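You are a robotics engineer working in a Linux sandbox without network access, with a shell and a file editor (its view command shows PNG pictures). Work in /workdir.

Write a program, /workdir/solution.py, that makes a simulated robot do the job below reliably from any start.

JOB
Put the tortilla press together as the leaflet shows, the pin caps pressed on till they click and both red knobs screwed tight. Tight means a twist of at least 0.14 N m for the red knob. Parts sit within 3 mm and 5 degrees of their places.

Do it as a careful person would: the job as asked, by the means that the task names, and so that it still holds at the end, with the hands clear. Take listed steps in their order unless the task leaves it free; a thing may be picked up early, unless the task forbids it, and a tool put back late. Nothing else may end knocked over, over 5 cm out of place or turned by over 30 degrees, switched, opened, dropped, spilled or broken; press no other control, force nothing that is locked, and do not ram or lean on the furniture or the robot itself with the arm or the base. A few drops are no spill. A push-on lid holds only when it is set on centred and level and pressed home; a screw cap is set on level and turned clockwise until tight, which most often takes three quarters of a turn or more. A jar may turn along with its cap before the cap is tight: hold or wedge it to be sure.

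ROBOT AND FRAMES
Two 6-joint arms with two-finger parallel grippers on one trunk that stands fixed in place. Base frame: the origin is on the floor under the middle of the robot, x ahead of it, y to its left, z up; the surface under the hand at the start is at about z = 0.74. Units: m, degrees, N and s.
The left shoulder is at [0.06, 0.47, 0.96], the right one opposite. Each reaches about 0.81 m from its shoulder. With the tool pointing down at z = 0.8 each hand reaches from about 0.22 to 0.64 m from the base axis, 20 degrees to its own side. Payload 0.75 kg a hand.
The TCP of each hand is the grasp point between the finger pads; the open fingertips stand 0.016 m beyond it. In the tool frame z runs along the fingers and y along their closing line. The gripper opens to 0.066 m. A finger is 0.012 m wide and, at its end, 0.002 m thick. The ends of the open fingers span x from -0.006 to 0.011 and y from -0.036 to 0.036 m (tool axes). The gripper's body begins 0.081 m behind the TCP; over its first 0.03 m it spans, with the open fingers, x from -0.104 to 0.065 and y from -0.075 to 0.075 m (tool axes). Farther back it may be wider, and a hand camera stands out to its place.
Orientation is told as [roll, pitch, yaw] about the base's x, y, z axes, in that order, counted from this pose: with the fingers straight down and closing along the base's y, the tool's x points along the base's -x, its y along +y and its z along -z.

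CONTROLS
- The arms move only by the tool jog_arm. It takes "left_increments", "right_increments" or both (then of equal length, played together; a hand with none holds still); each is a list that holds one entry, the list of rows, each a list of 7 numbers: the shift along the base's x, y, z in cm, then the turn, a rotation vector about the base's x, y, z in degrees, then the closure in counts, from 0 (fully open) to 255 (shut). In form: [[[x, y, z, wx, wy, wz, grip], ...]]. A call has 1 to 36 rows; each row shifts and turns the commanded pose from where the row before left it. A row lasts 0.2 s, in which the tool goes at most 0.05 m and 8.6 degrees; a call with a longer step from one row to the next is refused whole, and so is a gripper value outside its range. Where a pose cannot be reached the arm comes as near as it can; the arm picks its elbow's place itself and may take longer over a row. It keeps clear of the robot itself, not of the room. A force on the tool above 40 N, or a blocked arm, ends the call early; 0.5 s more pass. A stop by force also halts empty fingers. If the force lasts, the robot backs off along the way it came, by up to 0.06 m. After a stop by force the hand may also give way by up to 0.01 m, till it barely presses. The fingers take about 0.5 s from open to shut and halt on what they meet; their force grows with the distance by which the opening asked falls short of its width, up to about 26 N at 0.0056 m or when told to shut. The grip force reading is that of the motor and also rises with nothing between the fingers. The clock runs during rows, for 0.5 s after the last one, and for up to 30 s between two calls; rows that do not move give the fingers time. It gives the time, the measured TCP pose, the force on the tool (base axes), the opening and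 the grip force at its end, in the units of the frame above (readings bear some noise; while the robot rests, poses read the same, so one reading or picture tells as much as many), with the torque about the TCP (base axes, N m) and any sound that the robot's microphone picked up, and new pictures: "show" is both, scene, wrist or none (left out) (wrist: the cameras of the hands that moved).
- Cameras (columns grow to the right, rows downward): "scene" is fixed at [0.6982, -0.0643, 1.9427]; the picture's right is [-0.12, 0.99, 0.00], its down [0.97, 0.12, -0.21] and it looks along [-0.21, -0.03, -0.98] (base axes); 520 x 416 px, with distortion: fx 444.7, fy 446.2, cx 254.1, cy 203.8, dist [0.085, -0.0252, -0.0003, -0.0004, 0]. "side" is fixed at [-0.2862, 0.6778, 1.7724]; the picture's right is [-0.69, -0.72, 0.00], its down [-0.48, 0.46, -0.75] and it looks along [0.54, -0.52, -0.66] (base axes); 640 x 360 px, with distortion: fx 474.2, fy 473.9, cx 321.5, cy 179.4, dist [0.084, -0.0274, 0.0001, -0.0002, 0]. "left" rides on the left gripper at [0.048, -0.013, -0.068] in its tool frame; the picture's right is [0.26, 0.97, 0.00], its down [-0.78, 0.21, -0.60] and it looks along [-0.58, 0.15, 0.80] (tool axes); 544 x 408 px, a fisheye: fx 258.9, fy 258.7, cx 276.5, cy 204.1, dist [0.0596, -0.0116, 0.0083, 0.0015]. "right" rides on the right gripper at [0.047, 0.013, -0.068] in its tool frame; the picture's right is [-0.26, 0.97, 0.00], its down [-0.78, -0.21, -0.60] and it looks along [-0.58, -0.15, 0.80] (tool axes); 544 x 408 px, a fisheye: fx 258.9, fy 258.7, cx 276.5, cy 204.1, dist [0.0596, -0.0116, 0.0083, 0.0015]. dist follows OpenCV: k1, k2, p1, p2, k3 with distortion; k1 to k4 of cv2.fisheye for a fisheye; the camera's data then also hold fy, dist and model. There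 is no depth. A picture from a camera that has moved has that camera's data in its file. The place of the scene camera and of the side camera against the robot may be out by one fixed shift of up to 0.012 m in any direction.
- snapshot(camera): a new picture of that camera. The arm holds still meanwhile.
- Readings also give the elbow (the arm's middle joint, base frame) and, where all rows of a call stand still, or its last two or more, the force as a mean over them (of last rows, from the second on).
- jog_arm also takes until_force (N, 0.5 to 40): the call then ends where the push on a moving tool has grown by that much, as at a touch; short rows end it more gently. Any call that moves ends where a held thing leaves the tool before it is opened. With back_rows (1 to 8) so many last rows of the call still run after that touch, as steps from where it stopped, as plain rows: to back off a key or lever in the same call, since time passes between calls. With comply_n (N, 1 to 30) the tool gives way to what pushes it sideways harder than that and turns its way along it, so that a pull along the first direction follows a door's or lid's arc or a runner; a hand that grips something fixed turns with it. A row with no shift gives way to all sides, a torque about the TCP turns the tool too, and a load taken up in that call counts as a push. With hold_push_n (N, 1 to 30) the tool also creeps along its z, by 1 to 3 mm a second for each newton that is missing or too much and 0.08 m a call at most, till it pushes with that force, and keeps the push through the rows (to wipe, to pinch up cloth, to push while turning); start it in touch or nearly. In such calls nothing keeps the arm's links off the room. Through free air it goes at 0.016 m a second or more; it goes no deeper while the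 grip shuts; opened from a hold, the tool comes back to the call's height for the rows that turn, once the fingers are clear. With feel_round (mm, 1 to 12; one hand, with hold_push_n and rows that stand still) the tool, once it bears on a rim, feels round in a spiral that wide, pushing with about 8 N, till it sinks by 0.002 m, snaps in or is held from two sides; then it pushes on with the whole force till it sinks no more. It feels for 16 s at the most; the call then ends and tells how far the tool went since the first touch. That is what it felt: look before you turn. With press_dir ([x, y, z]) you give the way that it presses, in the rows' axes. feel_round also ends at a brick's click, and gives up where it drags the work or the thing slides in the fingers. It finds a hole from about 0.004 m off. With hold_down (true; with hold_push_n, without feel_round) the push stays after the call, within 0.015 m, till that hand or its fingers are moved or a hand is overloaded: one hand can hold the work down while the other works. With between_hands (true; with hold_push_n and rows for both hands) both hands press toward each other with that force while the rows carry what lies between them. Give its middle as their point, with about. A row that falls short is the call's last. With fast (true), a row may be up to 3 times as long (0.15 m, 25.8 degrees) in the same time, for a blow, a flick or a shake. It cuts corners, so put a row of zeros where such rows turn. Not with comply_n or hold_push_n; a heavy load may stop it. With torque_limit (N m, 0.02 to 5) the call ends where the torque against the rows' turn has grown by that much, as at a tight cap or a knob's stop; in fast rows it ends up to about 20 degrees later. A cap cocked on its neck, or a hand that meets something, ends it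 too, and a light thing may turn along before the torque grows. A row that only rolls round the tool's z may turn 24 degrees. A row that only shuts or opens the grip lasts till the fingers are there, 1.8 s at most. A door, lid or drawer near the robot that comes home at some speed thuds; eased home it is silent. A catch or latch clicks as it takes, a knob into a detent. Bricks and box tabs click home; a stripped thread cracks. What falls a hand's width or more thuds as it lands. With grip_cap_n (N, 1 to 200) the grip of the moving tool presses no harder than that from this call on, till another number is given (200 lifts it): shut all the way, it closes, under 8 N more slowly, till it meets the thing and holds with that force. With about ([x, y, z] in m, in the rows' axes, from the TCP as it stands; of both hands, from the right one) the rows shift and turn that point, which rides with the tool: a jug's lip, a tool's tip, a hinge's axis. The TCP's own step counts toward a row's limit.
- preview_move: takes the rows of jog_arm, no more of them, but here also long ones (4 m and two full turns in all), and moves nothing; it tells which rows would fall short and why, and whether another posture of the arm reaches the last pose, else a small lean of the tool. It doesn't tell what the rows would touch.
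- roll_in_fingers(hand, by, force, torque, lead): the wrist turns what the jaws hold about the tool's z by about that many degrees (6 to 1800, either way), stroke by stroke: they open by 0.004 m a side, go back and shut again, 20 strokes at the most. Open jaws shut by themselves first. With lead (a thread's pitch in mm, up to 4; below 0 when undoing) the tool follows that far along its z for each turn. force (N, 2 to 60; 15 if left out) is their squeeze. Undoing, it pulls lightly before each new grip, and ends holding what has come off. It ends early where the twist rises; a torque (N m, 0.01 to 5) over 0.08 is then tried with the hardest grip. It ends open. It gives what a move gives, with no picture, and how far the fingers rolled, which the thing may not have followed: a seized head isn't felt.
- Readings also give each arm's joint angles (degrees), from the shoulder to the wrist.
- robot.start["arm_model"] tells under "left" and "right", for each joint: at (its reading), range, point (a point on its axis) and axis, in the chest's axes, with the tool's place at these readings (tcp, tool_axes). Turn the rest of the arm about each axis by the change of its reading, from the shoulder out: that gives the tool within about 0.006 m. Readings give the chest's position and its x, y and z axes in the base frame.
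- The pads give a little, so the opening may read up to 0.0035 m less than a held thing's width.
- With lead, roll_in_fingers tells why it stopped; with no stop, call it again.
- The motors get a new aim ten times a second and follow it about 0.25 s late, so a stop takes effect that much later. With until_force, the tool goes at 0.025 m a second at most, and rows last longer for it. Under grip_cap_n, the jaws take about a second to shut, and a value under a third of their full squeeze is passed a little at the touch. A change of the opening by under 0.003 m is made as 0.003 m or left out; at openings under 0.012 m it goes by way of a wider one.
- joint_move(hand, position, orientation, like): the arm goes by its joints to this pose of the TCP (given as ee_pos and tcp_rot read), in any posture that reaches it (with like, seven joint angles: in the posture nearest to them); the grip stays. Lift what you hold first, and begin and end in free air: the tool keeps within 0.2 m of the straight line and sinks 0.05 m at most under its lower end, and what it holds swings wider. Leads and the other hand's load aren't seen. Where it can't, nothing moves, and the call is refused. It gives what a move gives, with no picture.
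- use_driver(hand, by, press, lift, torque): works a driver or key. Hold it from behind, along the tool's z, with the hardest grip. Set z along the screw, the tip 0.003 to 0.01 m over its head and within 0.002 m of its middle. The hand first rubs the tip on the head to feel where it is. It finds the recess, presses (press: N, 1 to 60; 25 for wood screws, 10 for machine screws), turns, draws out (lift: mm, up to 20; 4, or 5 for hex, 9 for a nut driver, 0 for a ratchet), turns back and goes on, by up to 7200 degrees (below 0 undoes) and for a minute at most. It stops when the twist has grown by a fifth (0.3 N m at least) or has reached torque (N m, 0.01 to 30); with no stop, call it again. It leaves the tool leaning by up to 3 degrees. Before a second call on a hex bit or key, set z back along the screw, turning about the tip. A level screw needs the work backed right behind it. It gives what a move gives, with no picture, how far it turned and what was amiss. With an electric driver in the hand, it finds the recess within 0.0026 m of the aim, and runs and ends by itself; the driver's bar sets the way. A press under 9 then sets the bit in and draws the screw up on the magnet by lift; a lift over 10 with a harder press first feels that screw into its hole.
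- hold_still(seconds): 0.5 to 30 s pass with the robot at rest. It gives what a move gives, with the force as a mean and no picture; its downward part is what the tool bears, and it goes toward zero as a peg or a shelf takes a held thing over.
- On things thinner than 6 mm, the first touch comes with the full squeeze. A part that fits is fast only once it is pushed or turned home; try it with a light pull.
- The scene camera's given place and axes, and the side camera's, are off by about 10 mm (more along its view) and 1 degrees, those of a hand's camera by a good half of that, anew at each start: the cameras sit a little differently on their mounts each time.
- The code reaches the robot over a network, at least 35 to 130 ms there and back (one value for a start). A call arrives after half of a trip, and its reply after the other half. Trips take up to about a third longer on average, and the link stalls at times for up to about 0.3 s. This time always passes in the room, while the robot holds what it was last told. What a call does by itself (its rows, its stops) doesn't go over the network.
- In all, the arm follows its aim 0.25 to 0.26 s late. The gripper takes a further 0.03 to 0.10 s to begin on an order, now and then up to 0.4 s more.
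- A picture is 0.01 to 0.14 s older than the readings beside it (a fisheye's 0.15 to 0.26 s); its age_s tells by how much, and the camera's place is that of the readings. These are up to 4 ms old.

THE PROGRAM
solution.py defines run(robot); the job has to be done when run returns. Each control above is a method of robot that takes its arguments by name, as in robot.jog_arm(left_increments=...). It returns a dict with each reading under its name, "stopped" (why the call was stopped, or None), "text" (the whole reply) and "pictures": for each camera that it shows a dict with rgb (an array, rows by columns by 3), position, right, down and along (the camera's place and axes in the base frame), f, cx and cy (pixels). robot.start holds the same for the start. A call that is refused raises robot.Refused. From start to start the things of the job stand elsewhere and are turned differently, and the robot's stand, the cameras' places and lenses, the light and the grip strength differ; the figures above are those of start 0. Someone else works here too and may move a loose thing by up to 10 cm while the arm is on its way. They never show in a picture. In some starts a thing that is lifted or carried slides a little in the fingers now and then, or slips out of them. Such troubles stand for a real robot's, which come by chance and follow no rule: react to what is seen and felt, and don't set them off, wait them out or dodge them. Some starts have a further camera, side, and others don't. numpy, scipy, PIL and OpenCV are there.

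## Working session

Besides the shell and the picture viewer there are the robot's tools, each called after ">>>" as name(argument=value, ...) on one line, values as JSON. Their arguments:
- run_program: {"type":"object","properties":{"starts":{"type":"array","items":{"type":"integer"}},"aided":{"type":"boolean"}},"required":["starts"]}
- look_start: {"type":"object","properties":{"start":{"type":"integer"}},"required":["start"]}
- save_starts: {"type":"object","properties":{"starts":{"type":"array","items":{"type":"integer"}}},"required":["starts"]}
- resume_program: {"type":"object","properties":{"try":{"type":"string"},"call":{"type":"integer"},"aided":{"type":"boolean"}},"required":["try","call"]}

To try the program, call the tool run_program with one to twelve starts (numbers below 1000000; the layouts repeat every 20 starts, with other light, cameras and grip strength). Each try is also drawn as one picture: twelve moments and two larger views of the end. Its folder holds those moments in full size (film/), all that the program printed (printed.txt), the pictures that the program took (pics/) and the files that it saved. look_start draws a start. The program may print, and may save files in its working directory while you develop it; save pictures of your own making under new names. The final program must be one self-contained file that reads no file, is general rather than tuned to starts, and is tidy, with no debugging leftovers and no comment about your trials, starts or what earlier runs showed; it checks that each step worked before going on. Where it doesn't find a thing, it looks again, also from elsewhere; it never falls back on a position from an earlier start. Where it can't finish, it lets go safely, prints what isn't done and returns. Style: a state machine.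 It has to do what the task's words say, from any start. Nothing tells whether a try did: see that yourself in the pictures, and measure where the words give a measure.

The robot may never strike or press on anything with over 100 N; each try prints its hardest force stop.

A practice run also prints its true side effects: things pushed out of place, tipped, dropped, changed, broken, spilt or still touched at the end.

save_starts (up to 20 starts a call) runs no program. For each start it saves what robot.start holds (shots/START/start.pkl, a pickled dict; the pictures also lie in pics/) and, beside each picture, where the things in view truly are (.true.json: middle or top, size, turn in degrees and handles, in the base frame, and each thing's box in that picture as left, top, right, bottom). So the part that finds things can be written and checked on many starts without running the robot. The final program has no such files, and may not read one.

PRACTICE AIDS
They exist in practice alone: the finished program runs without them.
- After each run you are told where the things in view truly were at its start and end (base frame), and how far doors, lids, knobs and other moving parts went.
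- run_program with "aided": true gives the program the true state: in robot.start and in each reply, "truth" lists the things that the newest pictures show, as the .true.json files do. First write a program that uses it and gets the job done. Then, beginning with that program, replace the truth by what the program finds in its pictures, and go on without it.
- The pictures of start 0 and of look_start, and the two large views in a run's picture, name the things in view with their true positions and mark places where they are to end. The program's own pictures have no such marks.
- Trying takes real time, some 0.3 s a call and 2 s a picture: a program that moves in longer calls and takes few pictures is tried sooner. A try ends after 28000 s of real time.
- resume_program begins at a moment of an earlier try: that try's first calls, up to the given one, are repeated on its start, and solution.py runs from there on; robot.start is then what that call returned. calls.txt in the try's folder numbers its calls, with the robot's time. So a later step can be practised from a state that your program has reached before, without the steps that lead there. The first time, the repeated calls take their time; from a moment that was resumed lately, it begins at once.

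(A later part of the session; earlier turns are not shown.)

```bash
cd /workdir; ls; wc -l src/*.py; cat ed.py
```

```text
a7.py
a7b.py
a7c.py
a8.py
a9.py
build.py
crop.py
dev.py
dry.py
e1.py
e2.py
e3.py
e4.py
e5.py
e6.py
e7.py
ed.py
ev.sh
ex_base.py
ex_log.py
fk.py
fk2.py
jl.py
kin.py
lay.py
layouts.json
mock0.py
mont.py
nt.sh
ov.py
p1.py
p2.py
pics
resume.txt
runs
shots
solution.py
src
src_old5
src_old6
src_old7
start0
t1.py
t10.py
t11.py
t12.py
t13.py
t14.py
t15.py
t16.py
t17.py
t18.py
t19.py
t2.py
t20.py
t21.py
t22.py
t23.py
t24.py
t25.py
t26.py
t27.py
t28.py
t29.py
t3.py
t30.py
t31.py
t32.py
t33.py
t34.py
t4.py
t5.py
t6.py
t7.py
t8.py
t9.py
tp1.py
tp2.py
tr.sh
v
vis0.py
z1.py
   178 src/a_geom.py
   214 src/b_shapes.py
   271 src/c_vision.py
   288 src/d_world.py
    89 src/dev_log.py
   224 src/e_search.py
   324 src/f_motion.py
   328 src/g_plan.py
   217 src/h_skills.py
   344 src/i_mount.py
   298 src/j_job.py
  2775 total
def sub(f,a,b,n=1):
    f='/workdir/src/'+f;s=open(f).read(); assert s.count(a)>=1,(f,a); assert n==0 or s.count(a)==1,('many',f,a); open(f,'w').write(s.replace(a,b))
def cut(f,a,b,new):
    """replace from the start of a up to (not including) b"""
    f='/workdir/src/'+f;s=open(f).read();i=s.index(a);j=s.index(b,i+1) if b else len(s);open(f,'w').write(s[:i]+new+s[j:])
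```

```bash
cd /workdir; cat src/i_mount.py
```

```text
# ---------------------------------------------------------------- mounting the parts

# For each kind: the shift from which it is brought in, how far out it is just clear of its seat, how far out it can be
# left and still stay (all in mm), and the standard deviations (mm, degrees) by which it can move in its seat.
FITS = {
    "short": ((41, 0, 0), 40, 45, (4, 0.3, 0.2), (0.4, 0.5, 1)),
    "tall": ((-41, 0, 0), 40, 45, (4, 0.3, 0.2), (0.4, 0.5, 1)),
    "plate": ((0, 0, 57), 35.5, 6, (3, 3, 0.2), (0.1, 0.1, 1.5)),
    "lever": ((0, 0, 40), 35.5, 6, (3, 3, 0.2), (0.1, 0.1, 1.5)),
    "pin": ((0, -93, 0), 93, 25, (2, 4, 0.4), (0.4, 0.01, 0.6)),
    "cap": ((0, 22, 0), 15.5, 7, (2, 3, 0.4), (0.4, 5, 0.6)),
    "knob": ((0, 0, 20), 13, 7.5, (0.3, 0.3, 2), (0.3, 0.3, 0.01)),
}
THREAD_PITCH, THREAD_TURNS = 0.001, 6
TIGHT = 0.25


class Seat:
    """Where a part of some kind belongs: its pose in the host's frame. `lead` is the point of the part that has to
    find its way in, and `needs` are the seats that it is joined to. It is `fast` once its part is pinned or tight."""

    def __init__(self, name, kind, host, place, yaw=0, lead=(0, 0, 0), sides=SIDES, needs=()):
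        self.name, self.kind, self.host, self.sides, self.needs = name, kind, host, sides, needs
        self.local, self.lead = frame(np.array(place) / 1000, turn(Z, yaw)), np.array(lead) / 1000
        entry, mouth, stays, *play = FITS[kind]
        self.outward, self.play = unit(np.array(entry)), sigmas(*play)
        self.depth, self.mouth, self.stays = norm(entry) / 1000, mouth / 1000, stays / 1000
        self.part, self.done, self.inspected, self.fast = None, False, False, False

    def pose(self, out=0.0, host=None):
        """The part's pose when it is `out` metres from home."""
        return (self.host.pose() if host is None else host) @ shifted(self.local, self.outward * out)

    def inward(self):
        return -self.host.pose()[:3, :3] @ self.outward

    def offset(self, part, point=np.zeros(3)):
        """How far a point of the part is from its place, in the host's frame."""
        return apply(inv(self.host.pose()) @ part.pose(), point) - apply(self.local, point)

    def out(self, part):
        return self.offset(part) @ self.outward

    def aside(self, part):
        return norm(self.offset(part) - self.out(part) * self.outward)

    def astray(self, point):
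        """How far a point of the mounted part has slid from its place."""
        return norm(self.offset(self.part, point)[:2])

    def goal(self, part, out, rise=0.0):
        """The pose `out` metres from home that is turned most like the part."""
        poses = lifted(self.pose(out), rise) @ ALIKE[self.kind]
        return poses[np.argmax(np.einsum("nij,ij->n", poses[:, :3, :3], part.pose()[:3, :3]))]

    def tool(self, part, out, rise=0.0):
        """The pose of the hand that holds the part there."""
        return self.goal(part, out, rise) @ inv(part.local)

    def station(self, world, host=None):
        home, entry = (self.pose(out, host) @ ALIKE[self.kind] for out in (0.003, self.depth))
        return Station(world, self.kind, np.stack([home, entry, lifted(entry, 0.025)], 1), sides=self.sides)


class Fitter(Skills):
    """How each kind of part is mounted. Each fit_ method begins with the part in a hand, before its seat or partly
    in it, ends with the hand open and drawn back, and tells whether the part is home."""

    def post_watcher(self, arm, seat):
        """Have the other hand's camera watch the held part's way in. Returns the cameras to use."""
        part, base = arm.held, self.base.pose()
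        poses = [seat.goal(part, out) for out in (seat.depth + 0.01, seat.depth / 2, 0.0)]
        tools = [T @ inv(part.local) for T in poses]
        room = [(part.shape, T) for T in poses]
        room += [solid for T in (*tools, backed(tools[-1], 0.05)) for solid in self.world.arm_shapes(arm.side, T)]
        targets = [apply(poses[0], seat.lead), apply(poses[1], seat.lead), apply(poses[0], seat.lead * 0.6)]
        toward = (targets[0] - base[:3, 3]) @ base[:3, 0] * base[:3, 0] + Z * 0.08
        if part.kind == "knob":
            room += [(PALM, seat.tool(part, 0.0) @ frame(R=turn(Z, a))) for a in range(0, 360, 45)]
            toward = Z * 0.3 - Y * arm.sign
        return SIDES if self.watch(targets, toward, [self.other(arm)], extra=room) else [arm.side]

    def line_up(self, arm, seat, cameras, rise=0.0, tolerance=0.001):
        """Bring the held part to where its way in begins, unless it is in already."""
        part = arm.held
        if seat.part is not part:
            self.align(arm, lambda: seat.goal(part, seat.depth + 0.004, 0.008), cameras, [part, seat.host], 0.003, tries=2)
            if seat.depth > seat.mouth + 0.01:
                self.align(arm, lambda: seat.goal(part, seat.mouth + 0.009), cameras, [part], 0.002, seat.lead, tries=1)
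            self.align(arm, lambda: seat.goal(part, seat.mouth, rise), cameras, [part], tolerance, seat.lead, seat.inward())

    def feed(self, arm, seat, cameras, until, forces, step, rise=0.0, free_till=np.inf):
        """Push the held part along its way in till it is `until` from home; where it sticks, push harder, from the
        first of the two forces up to the second. It touches nothing while it is farther out than `free_till`."""
        part, lift, (force, most), stalls = arm.held, 0.0, forces, 0
        while seat.out(part) > until + 0.0007 and force <= most and stalls < 2:
            out = seat.out(part)
            T, lead = seat.tool(part, max(out - step, until - 0.0005), rise + lift), apply(part.local, seat.lead)
            if out - step > free_till:
                arm.line(T, 0.004)
            else:
                arm.push(T, seat.inward() * force, lead)
                lift = np.clip(lift + 0.6 * (rise - seat.offset(part, seat.lead)[2]), -0.0012, 0.0012)
                self.world.loosen(self.base, sigmas((0.7, 0.7, 0), (0, 0, 0.2)))
            self.check_hold(arm)
            self.look(*cameras)
            note("feed %.1f" % force, dev_pose(seat, part), self.base.pose()[:2, 3] * 1000)  #D
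            if out - seat.out(part) < 0.35 * min(step, out - until + 0.002):
                force, free_till, stalls = force + 0.5, np.inf, stalls + (seat.out(part) < until + 0.002)

    def set_down(self, arm, seat, out, force):
        """Lower the held part till it is `out` above its seat or sinks no more."""
        part = arm.held
        for extra in (0, 1.5, 3):
            before = seat.out(part)
            arm.push(seat.tool(part, out), -Z * (force + extra))
            note("down", dev_pose(seat, part))  #D
            if seat.out(part) < out + 0.0008 or extra and before - seat.out(part) < 0.0002:
                break

    def seated_pose(self, seat, part):
        """The held part's pose in the host's frame, as far as the seat leaves it free to differ from home."""
        offset = twist_to(seat.goal(part, 0.0), part.pose()).reshape(2, 3) @ seat.host.pose()[:3, :3]
        return nudged(seat.local, offset.ravel() * (seat.play > sigmas(1, 1.2)))

    def leave(self, arm, seat, force=0.0):
        """Let go of the held part in its seat, still pushing it home with this force."""
        seat.part = part = arm.held
        self.release(arm, seat.host, self.seated_pose(seat, part), seat.play * 0.5 + sigmas(0.2, 0), seat.play, seat.inward() * force)
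        self.sight(arm, part)
        note("left", part.kind, dev_pose(seat, part))  #D

    def touch_down(self, arm, seat):
        """Stand the held upright on the table before its slot: that tells its height better than the pictures do."""
        part, T, heights = arm.held, seat.tool(arm.held, seat.mouth, -0.002), []
        for force in (2.5, 3.5, 4.5):
            arm.push(T, -Z * force)
            heights.append(arm.pose()[2, 3])
            note("touch", force, dev_pose(seat, part))  #D
            if len(heights) > 1 and heights[-2] - heights[-1] < 0.0003:
                break
        self.world.stands_level(part, self.base)
        arm.push(seat.tool(part, seat.mouth, 0.0008), np.zeros(3))

    def fit_upright(self, arm, seat):
        part = arm.held
        self.line_up(arm, seat, [arm.side], rise=0.003)
        if seat.part is not part:
            self.touch_down(arm, seat)
        self.feed(arm, seat, [arm.side], 0.0, (0.8, 2.9), 0.004, 0.0008)
        self.leave(arm, seat, 0.7)
        return seat.out(part) < 0.0015

    def pass_gate(self, arm, seat, cameras):
        """Lower the held bar's end between the tops of its uprights. If it lands on one, it tips in the fingers."""
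        part = arm.held
        for _ in range(4):
            arm.line(seat.tool(part, seat.mouth - 0.009), 0.004, free=False)
            self.world.loosen(part, self.in_fingers(part, part.local, (0.2, 0.1, 0.2), (0.1, 1.5, 0.1)))
            self.look(*cameras)
            note("gate", dev_pose(seat, part))  #D
            if seat.offset(part, seat.lead)[2] < seat.mouth - 0.0065:
                return
            arm.line(seat.tool(part, seat.mouth + 0.002), 0.004, free=False)
            self.align(arm, lambda: seat.goal(part, seat.mouth), cameras, [part], 0.0007, seat.lead, Z)
        raise Trouble(f"the {seat.name} doesn't go between its uprights")

    def fit_bar(self, arm, seat):
        """The plate or the lever: lowered between two uprights so that its hole lines up with theirs."""
        part, cameras = arm.held, self.post_watcher(arm, seat)
        self.line_up(arm, seat, cameras, tolerance=0.0007)
        if seat.part is not part:
            self.pass_gate(arm, seat, cameras)
            arm.line(seat.tool(part, 0.015), 0.004, free=False)
            self.look(*cameras)
            note("lower", dev_pose(seat, part))  #D
        self.align(arm, lambda: seat.goal(part, 0.004), cameras, [part], 0.0009, seat.lead, Z)
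        if seat.offset(part, seat.lead)[2] > 0.009 or angle(seat.goal(part, 0.0), part.pose()) > 3:
            raise Trouble(f"the {seat.name} is caught on its way down")
        self.set_down(arm, seat, 0.0, 1.5)
        self.leave(arm, seat)
        self.look(*cameras)
        note("left", part.kind, dev_pose(seat, part))  #D
        return (seat.astray(seat.lead) < 0.0018 and seat.astray(np.zeros(3)) < 0.002
                and seat.offset(part, seat.lead)[2] < 0.0025 and angle(seat.pose(), part.pose()) < 1.5)

    def fit_pin(self, arm, seat):
        pin, cameras = arm.held, self.post_watcher(arm, seat)
        self.line_up(arm, seat, cameras)
        self.feed(arm, seat, cameras, 0.002, (0.5, 4), 0.006, free_till=0.08)
        if seat.out(pin) > seat.stays:
            for joined in seat.needs:
                joined.inspected = False
            raise Trouble(f"the {seat.name} won't go through")
        self.leave(arm, seat, 0.7)
        return seat.out(pin) < 0.008

    def fit_cap(self, arm, seat):
        """The other hand takes the pin by its head, and the hands press toward each other till the cap clicks."""
        cap, helper, (pin_seat,) = arm.held, self.other(arm), seat.needs
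        pin = pin_seat.part
        self.grab(helper, pin, *self.planner.hold(pin, [helper.side])[1:])
        self.feed(helper, pin_seat, [helper.side], 0.0008, (0.5, 2), 0.006)
        for _ in range(3):
            seat.local[0, 3] = pin_seat.local[0, 3] + pin_seat.offset(pin, pin_seat.lead)[0]
            self.line_up(arm, seat, SIDES, tolerance=0.0008)
            if self.press_on(arm, helper, seat):
                for joined in (seat, pin_seat, *pin_seat.needs):
                    joined.done = joined.fast = True
                self.leave(arm, seat)
                self.leave(helper, pin_seat)
                return True
            seat.part = None
            arm.line(seat.tool(cap, seat.depth), 0.005, free=False)
            self.world.loosen(cap, cap.play * 0.25)
        raise Trouble(f"the {seat.name} won't click on")

    def press_on(self, arm, helper, seat):
        """Press the held cap and the held pin together, harder and harder. Tells whether the cap is on: if no click
        was heard, it has to stand a pull."""
        cap, pin, (pin_seat,) = arm.held, helper.held, seat.needs
        axis, bias = seat.inward(), -0.08 * Z - 0.02 * np.sign(seat.local[0, 3]) * self.base.pose()[:3, 0]
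        if seat.part is not cap:
            arm.push(seat.tool(cap, 0.009 - pin_seat.out(pin)), axis * 0.3)
        anchor, track = pin_seat.tool(pin, pin_seat.out(pin)), seat.tool(cap, seat.out(cap))

        def gap():
            return seat.out(cap) + pin_seat.out(pin)

        def press(force, look=False):
            closed = ((arm.pose() - track) - (helper.pose() - anchor))[:3, 3] @ axis
            self.rig.push({arm: (shifted(track, axis * closed), (bias + axis) * force), helper: (anchor, (bias - axis) * force)})
            if look:
                self.world.loosen(self.base, sigmas((2.5, 2.5, 0), (0, 0, 0.8)))
                self.look(*SIDES)
            note("press %.1f" % force, dev_pose(seat, cap), dev_pose(pin_seat, pin), self.base.pose()[:2, 3] * 1000)  #D

        self.rig.heard = ""
        for force in (1.5, 3, 4.5, 6, 7.5, 9, 11, 13, 15, 17, 19, 21, 23):
            press(force, force == 7.5)
            if self.rig.heard or force >= 7.5 and gap() > 0.0065:
                break
        clicked = bool(self.rig.heard)
        for share in (0.65, 0.3, 0.0):
            press(force * share, not share)
        if not clicked and gap() < 0.004:
            press(-4.0)
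            clicked = gap() < 0.003
            press(0.0)
        return clicked and gap() < 0.004

    def fit_knob(self, arm, seat):
        knob, cameras = arm.held, self.post_watcher(arm, seat)
        fresh = seat.part is not knob
        self.line_up(arm, seat, cameras, tolerance=0.0008)
        if fresh:
            for out in (0.007, 0.004):
                self.set_down(arm, seat, out, 1.0)
            self.look(*cameras)
            note("knob", dev_pose(seat, knob))  #D
            if seat.out(knob) > seat.stays:
                raise Trouble(f"the {seat.name} doesn't go over its stud")
        self.world.put(knob, seat.host, self.seated_pose(seat, knob), seat.play, seat.play)
        seat.part, arm.held = knob, None
        seat.fast = seat.fast or self.screw(arm, seat, THREAD_TURNS * 360 * fresh)
        if seat.fast:
            self.put_right(arm, seat, cameras)
        self.let_go(arm, 0.044)
        return seat.fast

    def put_right(self, arm, seat, cameras):
        """Screwing shifts the knob's host and the uprights that it is pinned to: lead them back by the knob."""
        bar, inward = seat.needs[0], seat.needs[0].needs[0].inward()
        arm.relax()
        arm.grip(0.0, most=8)
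        for force in (0.5, 1.5, 2.5, 3.5, 4.5):
            for part in self.world.parts:
                if part.parent is self.base:
                    self.world.loosen(part, part.play * 0.3)
            self.world.loosen(self.base, sigmas((1, 1, 0), (0, 0, 0.3)))
            self.look(*cameras)
            slid = np.mean([upright.out(upright.part) for upright in bar.needs])
            way = -self.base.pose()[:3, :3] @ bar.offset(bar.part, seat.local[:3, 3]) * (1, 1, 0)
            way += inward * np.clip(slid, 0.0003, 0.0015)
            note("put right %.1f" % force, way * 1000, "slid %.1f" % (slid * 1000), dev_pose(bar, bar.part), self.base.pose()[:2, 3] * 1000)  #D
            if norm(way) < 0.0011:
                return
            arm.push(shifted(arm.pose(), way), unit(way) * force)

    def over_stud(self, arm, seat):
        """The upright pose of the hand round the knob, with the knob's host where it belongs."""
        T = swung(arm.pose(), arm.pose()[:3, 2], -Z, np.zeros(3))
        return frame(apply(seat.needs[0].pose(), seat.local[:3, 3]) + Z * (seat.out(seat.part) + 0.035), T[:3, :3])

    def stroke(self, arm, seat, opening):
        """The angles of the last joint between which the open hand can turn round the knob."""
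        angles, q = np.arange(-155, 156, 5), arm.solve(self.over_stud(arm, seat))
        postures = np.c_[np.tile(q[:5], (len(angles), 1)), np.radians(angles)]
        gaps = Obstacles(self.world, arm.side, [seat.part]).of_arm(postures, opening)
        clear = gaps >= min(0.003, np.percentile(gaps, 35))
        here = np.argmin(np.abs(angles - math.degrees(q[5])) + 1000 * ~clear)
        blocked = np.r_[-1, np.flatnonzero(~clear), len(angles)]
        first, last = angles[blocked[blocked < here].max() + 1], angles[blocked[blocked > here].min() - 1]
        if not clear[here] or last - first < 30:
            raise Trouble(f"there is no room to turn the {seat.name}")
        return first, last

    def screw(self, arm, seat, slack):
        """Turn the knob, stroke by stroke, till it is tight. It should run freely for about `slack` degrees."""
        knob, opening, turned_by, idle = seat.part, 0.041, 0.0, [0.05] * 3
        first, last = self.stroke(arm, seat, opening)
        note("stroke", first, last)  #D
        while turned_by < (THREAD_TURNS + 3) * 360:
            arm.relax()
            arm.grip(opening)
            arm.roll(arm.solve(self.over_stud(arm, seat)), first, free=True)
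            arm.settle(self.over_stud(arm, seat), 0.001, tries=3)
            arm.grip(0.0, most=20)
            if arm.width() < 0.028:
                raise Trouble(f"the {seat.name} isn't between the fingers")
            angle = first
            while angle < last:
                step = min(last - angle, 38 if turned_by < slack - 450 else 11)
                angle, turned_by = angle + step, turned_by + step
                knob.local = shifted(knob.local, -Z * min(THREAD_PITCH * step / 360, max(seat.out(knob), 0)))
                arm.roll(arm.solve(self.over_stud(arm, seat)), angle, -Z * 2)
                idle.append(arm.twist())
                if arm.twist() > np.median(idle) + 0.1 and self.tighten(arm, seat, np.median(idle)):
                    note("tight after", turned_by)  #D
                    return True
            note("stroke done", turned_by, np.round(idle[-6:], 2), (apply(inv(seat.pose()), arm.pose()[:3, 3]) * 1000).round(1))  #D
        return False

    def tighten(self, arm, seat, idle):
        """Turn on in small steps with the full grip. Tells whether the twist rose far enough."""
        arm.grip(0.0)
        twists = [arm.twist() - idle]
        while max(twists) < TIGHT and len(twists) < (9 if twists[-1] > 0.1 else 3):
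            arm.roll(arm.solve(self.over_stud(arm, seat)), math.degrees(arm.posture()[5]) + 3 + 7 * twists[-1], -Z * 2)
            twists.append(arm.twist() - idle)
        note("tighten", np.round(twists, 2), "idle %.2f" % idle)  #D
        return max(twists) > 0.8 * TIGHT
```

```bash
cd /workdir; cat src/f_motion.py
```

```text
# ---------------------------------------------------------------- moving the arms

FULL_OPENING = 0.066
CONTACT = np.array([0.002, 0.0, 0.010])
WALL_X, WALL_Y = 0.93, -0.625


class Trouble(Exception):
    """A step didn't work; the state machine takes stock and tries again."""


def finger_points():
    points = []
    for z in (16, 11, 5, -2, -10, -19, -29, -40, -50, -62, -75):
        back = 16 - z
        low, high = max(-3 - 0.36 * back, -27), min(7.5 + 0.25 * back, 21) + 7 * (-56 < z < -38)
        points += itertools.product(np.linspace(low, high, 3), (0.07 * max(-z, 0), min(2.3 + 0.4 * back, 27)), [z])
    return np.array(points) / 1000


FINGER_POINTS = finger_points()
BODY_BALLS = np.array([(x, y, -89, 18) for x in (-9, 7) for y in range(-63, 64, 18)]
                      + [(-8, 0, z, 36) for z in range(-115, -210, -30)]
                      + [(x, y, -81, 18) for x in (32, 51) for y in (-12, 12)]
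                      + [(x, y, z, 24) for x, z in ((-88, -113), (-82, -124), (-55, -122)) for y in (-12, 12)]) / 1000


def gripper_balls(opening):
    fingers = np.vstack([(FINGER_POINTS + Y * opening / 2) * (1, side, 1) for side in (1, -1)])
    return np.vstack([np.c_[fingers, np.zeros(len(fingers))], BODY_BALLS])


def carried(T, points):
    """Points in each of an array of frames."""
    return points @ T[..., :3, :3].swapaxes(-1, -2) + T[..., None, :3, 3]


class Obstacles:
    """Everything that one arm has to keep clear of."""

    def __init__(self, world, side, ignore=(), other_arm=True, extra=(), only=None):
        self.chain, other, self.walled = world.chains[side], SIDES[side == "left"], only is None
        hands = [world.hands[s] for s in ([side] if other_arm else SIDES)]
        parts = [only] if only else [p for p in world.parts if p.known and p.parent not in hands and p not in ignore]
        self.solids = [(p.shape if p.parent else BERTHS.get(p.kind, p.shape), p.pose()) for p in parts]
        self.solids += list(extra) + world.arm_shapes(other) * other_arm + ROOM * self.walled

    def of_points(self, points, radii=0.0, table=True):
        """Least clearance, up to 5 cm, in each row of an array of points."""
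        gap = np.full(points.shape[:2], 0.09)
        if self.walled:
            gap = np.minimum(np.minimum(WALL_X - points[..., 0], points[..., 1] - WALL_Y), gap)
        if table:
            gap = np.minimum(gap, points[..., 2] - TABLE)
        low, high = points.min((0, 1)), points.max((0, 1))
        for shape, T in self.solids:
            centre, reach = apply(T, shape.bound[:3]), shape.bound[3] + 0.07
            if norm(centre - np.clip(centre, low, high)) < reach:
                apart = points - centre
                near = np.einsum("nmk,nmk->nm", apart, apart) < reach ** 2
                gap[near] = np.minimum(gap[near], shape.distance((points[near] - T[:3, 3]) @ T[:3, :3]))
        return np.minimum((gap - radii).min(1), 0.05)

    def of_arm(self, q, opening, load=None, table=True):
        """Clearance of the arm in each of the postures, with the points of a load in the tool's frame."""
        T, elbow, wrist = self.chain.links(q)
        balls = gripper_balls(opening)
        if load is not None:
            balls = np.vstack([balls, np.c_[load, np.zeros(len(load))]])
        forearm = wrist[:, None] + np.linspace(0.12, 1, 7)[:, None] * (elbow - wrist)[:, None]
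        radii = np.r_[balls[:, 3], [0.036] * 6, 0.06]
        return self.of_points(np.hstack([carried(T, balls[:, :3]), forearm]), radii, table)


def eased(count):
    return (1 - np.cos(np.linspace(0, math.pi, count + 1)[1:])) / 2


class Arm:
    """Moves one arm in joint space, making up for the sag and the friction of its joints."""

    def __init__(self, rig, side):
        self.rig, self.world, self.side = rig, rig.world, side
        self.chain, self.node, self.flange = (d[side] for d in (rig.world.chains, rig.world.hands, rig.world.flanges))
        self.sign = 1 if side == "left" else -1
        self.opening, self.held, self.grasp, self.least_width = FULL_OPENING, None, None, 0.0
        self.home = frame((0.28, 0.4 * self.sign, 0.99), tool_axes(-10 * self.sign, 10))
        self.restart()

    def restart(self, aim=None):
        """The robot has set the commanded pose anew: to this posture, or to about where the arm is."""
        self.aim, self.play, self.strain = self.flange.q if aim is None else aim, np.zeros(6), np.zeros(6)
        self.trim, self.cover = np.zeros((6, 2)), np.tile(np.diag(np.radians([0.2, 0.08]) ** 2), (6, 1, 1))
        self.unsettle(0.5 if aim is None else 0.1)
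        self.take_stock()

    def unsettle(self, degrees):
        self.cover[:, 0, 0] += np.radians(degrees) ** 2

    def droop(self, q):
        sag, band = self.chain.droop(q)
        return sag + self.trim[:, 0], np.clip(band + self.trim[:, 1], 0.4 * band, 1.7 * band)

    def take_stock(self, free=True):
        """Go on from where the arm has got to. In free air, what a moved joint falls short by tells its sag and its
        friction."""
        self.meant = self.flange.q
        sag, band = self.droop(self.meant)
        miss = self.meant - self.aim - sag + band * self.play
        for j in np.flatnonzero((np.abs(self.play) > 0.99) & free):
            h, cover = np.array([1, -self.play[j]]), self.cover[j] + np.diag(np.radians([0.03, 0.015]) ** 2)
            gain = cover @ h / (h @ cover @ h + math.radians(0.08 if j < 3 else 0.12) ** 2)
            self.trim[j] += gain * miss[j]
            self.cover[j] = cover - np.outer(gain, h @ cover)
        sag, band = self.droop(self.meant)
        self.play = np.clip((self.aim - self.meant + sag) / band, -0.98, 0.98)
        self.strain = (self.aim - self.meant + sag - band * self.play) * (not free)

    def pose(self):
        return self.node.pose()

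    def posture(self):
        return self.world.posture(self.side)

    def intended(self):
        return self.chain.pose(self.meant + self.flange.local) @ self.node.local

    def solve(self, T):
        return self.chain.solve(T @ inv(self.node.local))

    def width(self):
        return self.world.state[self.side][1]

    def load(self):
        return apply(self.held.local, self.held.shape.points) if self.held else None

    def row(self, twist=np.zeros(6)):
        closure = round(255 * (1 - min(self.opening / FULL_OPENING, 1)))
        return [float(v) for v in np.r_[twist[:3] * 100, np.degrees(twist[3:])]] + [closure]

    def rows(self, path, force=np.zeros(3), point=CONTACT):
        """Rows that lead through these postures, and wind the joints up to push with a force at a point of the tool."""
        rows, before = [], self.strain
        for q, share in zip(np.array(path) - self.flange.local, eased(min(len(path), 4)).tolist() + [1] * len(path)):
            strain = before * (1 - share)
            if np.any(force):
                strain += share * force @ self.chain.jacobian(q, apply(self.chain.pose(q), point))[:3] / self.chain.STIFFNESS
            self.play = np.clip(self.play + (q + strain - self.meant - self.strain) / 6e-4, -1, 1)
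            sag, band = self.droop(q)
            aim = q + strain - sag + band * self.play
            aim[2] = max(aim[2], self.chain.bend + 0.1)
            twist = twist_to(self.chain.pose(self.aim), self.chain.pose(aim))
            count = math.ceil(max(norm(twist[:3]) / 0.048, norm(twist[3:]) / 0.145, 1))
            rows += [self.row(twist / count)] * count
            self.cover[:, 0, 0] += math.radians(0.15) ** 2 * np.abs(q - self.meant).max()
            self.aim, self.meant, self.strain = aim, q, strain
        return rows

    def follow(self, path, free=True):
        self.rig.play({self: self.rows(path)}, free)

    def push(self, T, force, point=CONTACT, step=0.004):
        """Move in touch with something, pushing with this force."""
        self.rig.play({self: self.rows(self.straight(T, step), force, point)}, free=False)

    def relax(self, force=np.zeros(3)):
        """Stop pressing, but for this force, so that the hand doesn't jump when it opens."""
        if np.abs(self.strain).max() > 0.002:
            self.rig.play({self: self.rows([self.posture()] * 3, force)}, free=False)

    def roll(self, q, degrees, force=np.zeros(3), free=False):
        """Go to the posture q, but with the last joint at this angle."""
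        start = self.meant + self.flange.local
        goal = np.r_[q[:5], math.radians(degrees)]
        path = np.linspace(start, goal, math.ceil(abs(goal[5] - start[5]) / 0.135 + 0.01) + 1)[1:]
        self.rig.play({self: self.rows(path, force)}, free)

    def straight(self, T, step=0.012, strict=True):
        """Postures along the straight way from where the arm is meant to be to the pose T."""
        start, posture = self.intended(), self.meant + self.flange.local
        twist = twist_to(start, T)
        count = math.ceil(max(1.5 * norm(twist[:3]) / step, norm(twist[3:]) / (6 * step), 1))
        path = self.solve(np.array([nudged(start, twist * u) for u in eased(count)]))
        smooth = np.cumprod(np.abs(np.diff(np.vstack([posture, path]), axis=0)).max(1) < 0.8).astype(bool)
        if strict and (self.chain.margin(path).min() < min(-6, self.chain.margin(posture) - 1) or not smooth.all()):
            raise Trouble(f"the {self.side} hand can't reach along its way")
        return path[smooth] if smooth.any() else posture[None]

    def line(self, T, step=0.012, free=True, strict=True):
        self.follow(self.straight(T, step, strict), free)

    def error(self, T, point=np.zeros(3), slack=np.zeros(3)):
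        """How far a point in the tool's frame is from where the pose T puts it; along `slack` it matters less."""
        miss = apply(T, point) - apply(self.pose(), point)
        return norm(miss - 0.65 * (miss @ slack) * slack) + 0.04 * norm(twist_to(self.pose(), T)[3:])

    def settle(self, T, tolerance=0.001, point=np.zeros(3), slack=np.zeros(3), tries=4):
        """Correct until a point in the tool's frame is where the pose T puts it."""
        for _ in range(tries):
            if self.error(T, point, slack) < tolerance:
                break
            if self.error(T, point) > 0.03:
                raise Trouble(f"the {self.side} hand is held up")
            self.line(T)
        note("settled", self.side, _, "%.1f" % (self.error(T, point, slack) * 1000))  #D

    def between(self, a, b):
        """Postures along the straight way in joint space, at a pace that suits the load."""
        T = self.chain.pose(np.linspace(a, b, 6))
        moves = np.array([twist_to(A, B) for A, B in zip(T, T[1:])])
        pace = 0.8 if self.held else 1.0
        size = max(norm(moves[:, :3], axis=1).max() / 0.04, norm(moves[:, 3:], axis=1).max() / 0.13) * 5
        return a + eased(math.ceil(1.4 * max(size, np.abs(b - a).max() / 0.2) / pace) + 1)[:, None] * (b - a)

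    def raised(self, q, height):
        """A posture like q with the wrist at least that high, and drawn in where it wouldn't reach."""
        T = self.chain.pose(q)
        T[2, 3] = max(T[2, 3], TABLE + height)
        wrist = T[:3, 3] - T[:3, 2] * self.chain.hand - self.chain.shoulder
        longest = math.sqrt(max(0.595 ** 2 - wrist[2] ** 2, 0.01))
        T[:2, 3] -= wrist[:2] * max(0, 1 - longest / norm(wrist[:2]))
        return np.clip(self.chain.solve(T), self.chain.LOW, self.chain.HIGH)

    def route(self, goal, opening):
        """A way in joint space that keeps clear of everything, or None."""
        start, obstacles, load = self.posture(), Obstacles(self.world, self.side), self.load()
        ends = obstacles.of_arm(np.array([start, goal]), opening, load)
        ways = [[]] + [[self.raised(start, h), self.raised(goal, h)] for h in (0.1, 0.14, 0.18, 0.22, 0.26, 0.31)]
        for _ in range(40):
            height, noise = self.world.rng.uniform(0.12, 0.32), self.world.rng.normal(size=6) * 0.3
            ways.append([self.raised(q, height) for q in (start, (start + goal) / 2 + noise, goal)])
        for margin, vias in itertools.product((0.022, 0.008), ways):
            stops = [start, *vias, goal]
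            legs = [self.between(a, b) for a, b in zip(stops, stops[1:]) if np.abs(a - b).max() > 1e-3]
            path = np.vstack([[start], *legs, [goal]])
            probe = np.vstack([path, (path[1:] + path[:-1]) / 2])
            tips = self.chain.pose(probe)[:, :3, 3]
            needed = np.min([gap - 0.001 + 0.15 * np.maximum(norm(tips - tip, axis=1) - 0.02, 0)
                             for gap, tip in zip(ends, tips[[0, len(path) - 1]])], 0)
            if np.all(obstacles.of_arm(probe, opening, load) > np.minimum(needed, margin)):
                return path[1:]
        return None

    def travel(self, T, opening=None):
        """Go to the pose T by a clear way; an empty hand takes the given opening."""
        if opening is not None and not self.held:
            self.opening = opening
        path = self.route(self.solve(T), max(self.width(), self.opening))
        if path is None:
            raise Trouble(f"no clear way for the {self.side} hand")
        self.follow(path)

    def park(self):
        if self.error(self.home) > 0.03:
            self.travel(self.home, FULL_OPENING)

    def grip(self, opening, most=200):
        self.opening = opening
        self.rig.play({self: [self.row()] * 3}, free=False, grip_cap_n=most)

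    def twist(self):
        """The torque on the tool about the vertical."""
        return self.rig.reply[self.side + "_wrist_torque"][2]


class Rig:
    """The link to the robot: every call's readings and pictures go into the world."""

    def __init__(self, robot):
        self.robot, self.world, self.reply = robot, World(robot.start), robot.start
        self.arms = {s: Arm(self, s) for s in SIDES}
        self.heard, self.in_step = "", False

    def call(self, name, **arguments):
        try:
            self.reply = getattr(self.robot, name)(**arguments)
        except self.robot.Refused as refusal:
            raise Trouble(f"the robot refused {name}: {refusal}")
        self.world.set_state(self.world.read_state(self.reply))
        self.heard += str(self.reply.get("heard") or "")
        return self.reply

    def play(self, rows, free=True, **options):
        """Play rows for one arm or both."""
        count = max(len(r) for r in rows.values())
        rows = {arm: r + [arm.row()] * (count - len(r)) for arm, r in rows.items()}
        for first in range(0, count, 36):
            batch = {arm.side + "_increments": [r[first:first + 36]] for arm, r in rows.items()}
            stopped = self.call("jog_arm", **batch, **options)["stopped"]
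            if stopped:
                for arm in self.arms.values():
                    arm.restart()
                self.in_step = False
                raise Trouble(stopped)
        for arm in rows:
            arm.take_stock(free)

    def push(self, goals):
        """Move arms in touch with something: each to its pose, pushing with its force."""
        paths = {arm: list(arm.straight(T, 0.004)) for arm, (T, _) in goals.items()}
        count = max(4, *map(len, paths.values()))
        self.play({arm: arm.rows(path + path[-1:] * (count - len(path)), goals[arm][1]) for arm, path in paths.items()}, False)

    def unfold(self):
        """Bring both arms home by their joints, which also makes their commanded poses known."""
        for arm in self.arms.values():
            angles = Rotation.from_matrix(arm.home[:3, :3] @ TOOL_DOWN).as_euler("xyz", degrees=True)
            self.call("joint_move", hand=arm.side, position=arm.home[:3, 3].tolist(), orientation=angles.tolist())
            arm.restart(None if self.reply["stopped"] else arm.chain.solve(arm.home))
        self.in_step = True

    def shoot(self, *cameras):
        """New pictures, taken with the arms at rest."""
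        arms = [self.arms[c] for c in cameras if c in SIDES]
        found = {}
        if arms:
            self.play({arm: [arm.row()] for arm in arms}, free=False, show="wrist")
            found.update(self.reply["pictures"])
        for camera in cameras:
            if camera not in found:
                found.update(self.robot.snapshot(camera=camera)["pictures"])
        return [self.world.picture(camera, found[camera]) for camera in cameras]
```

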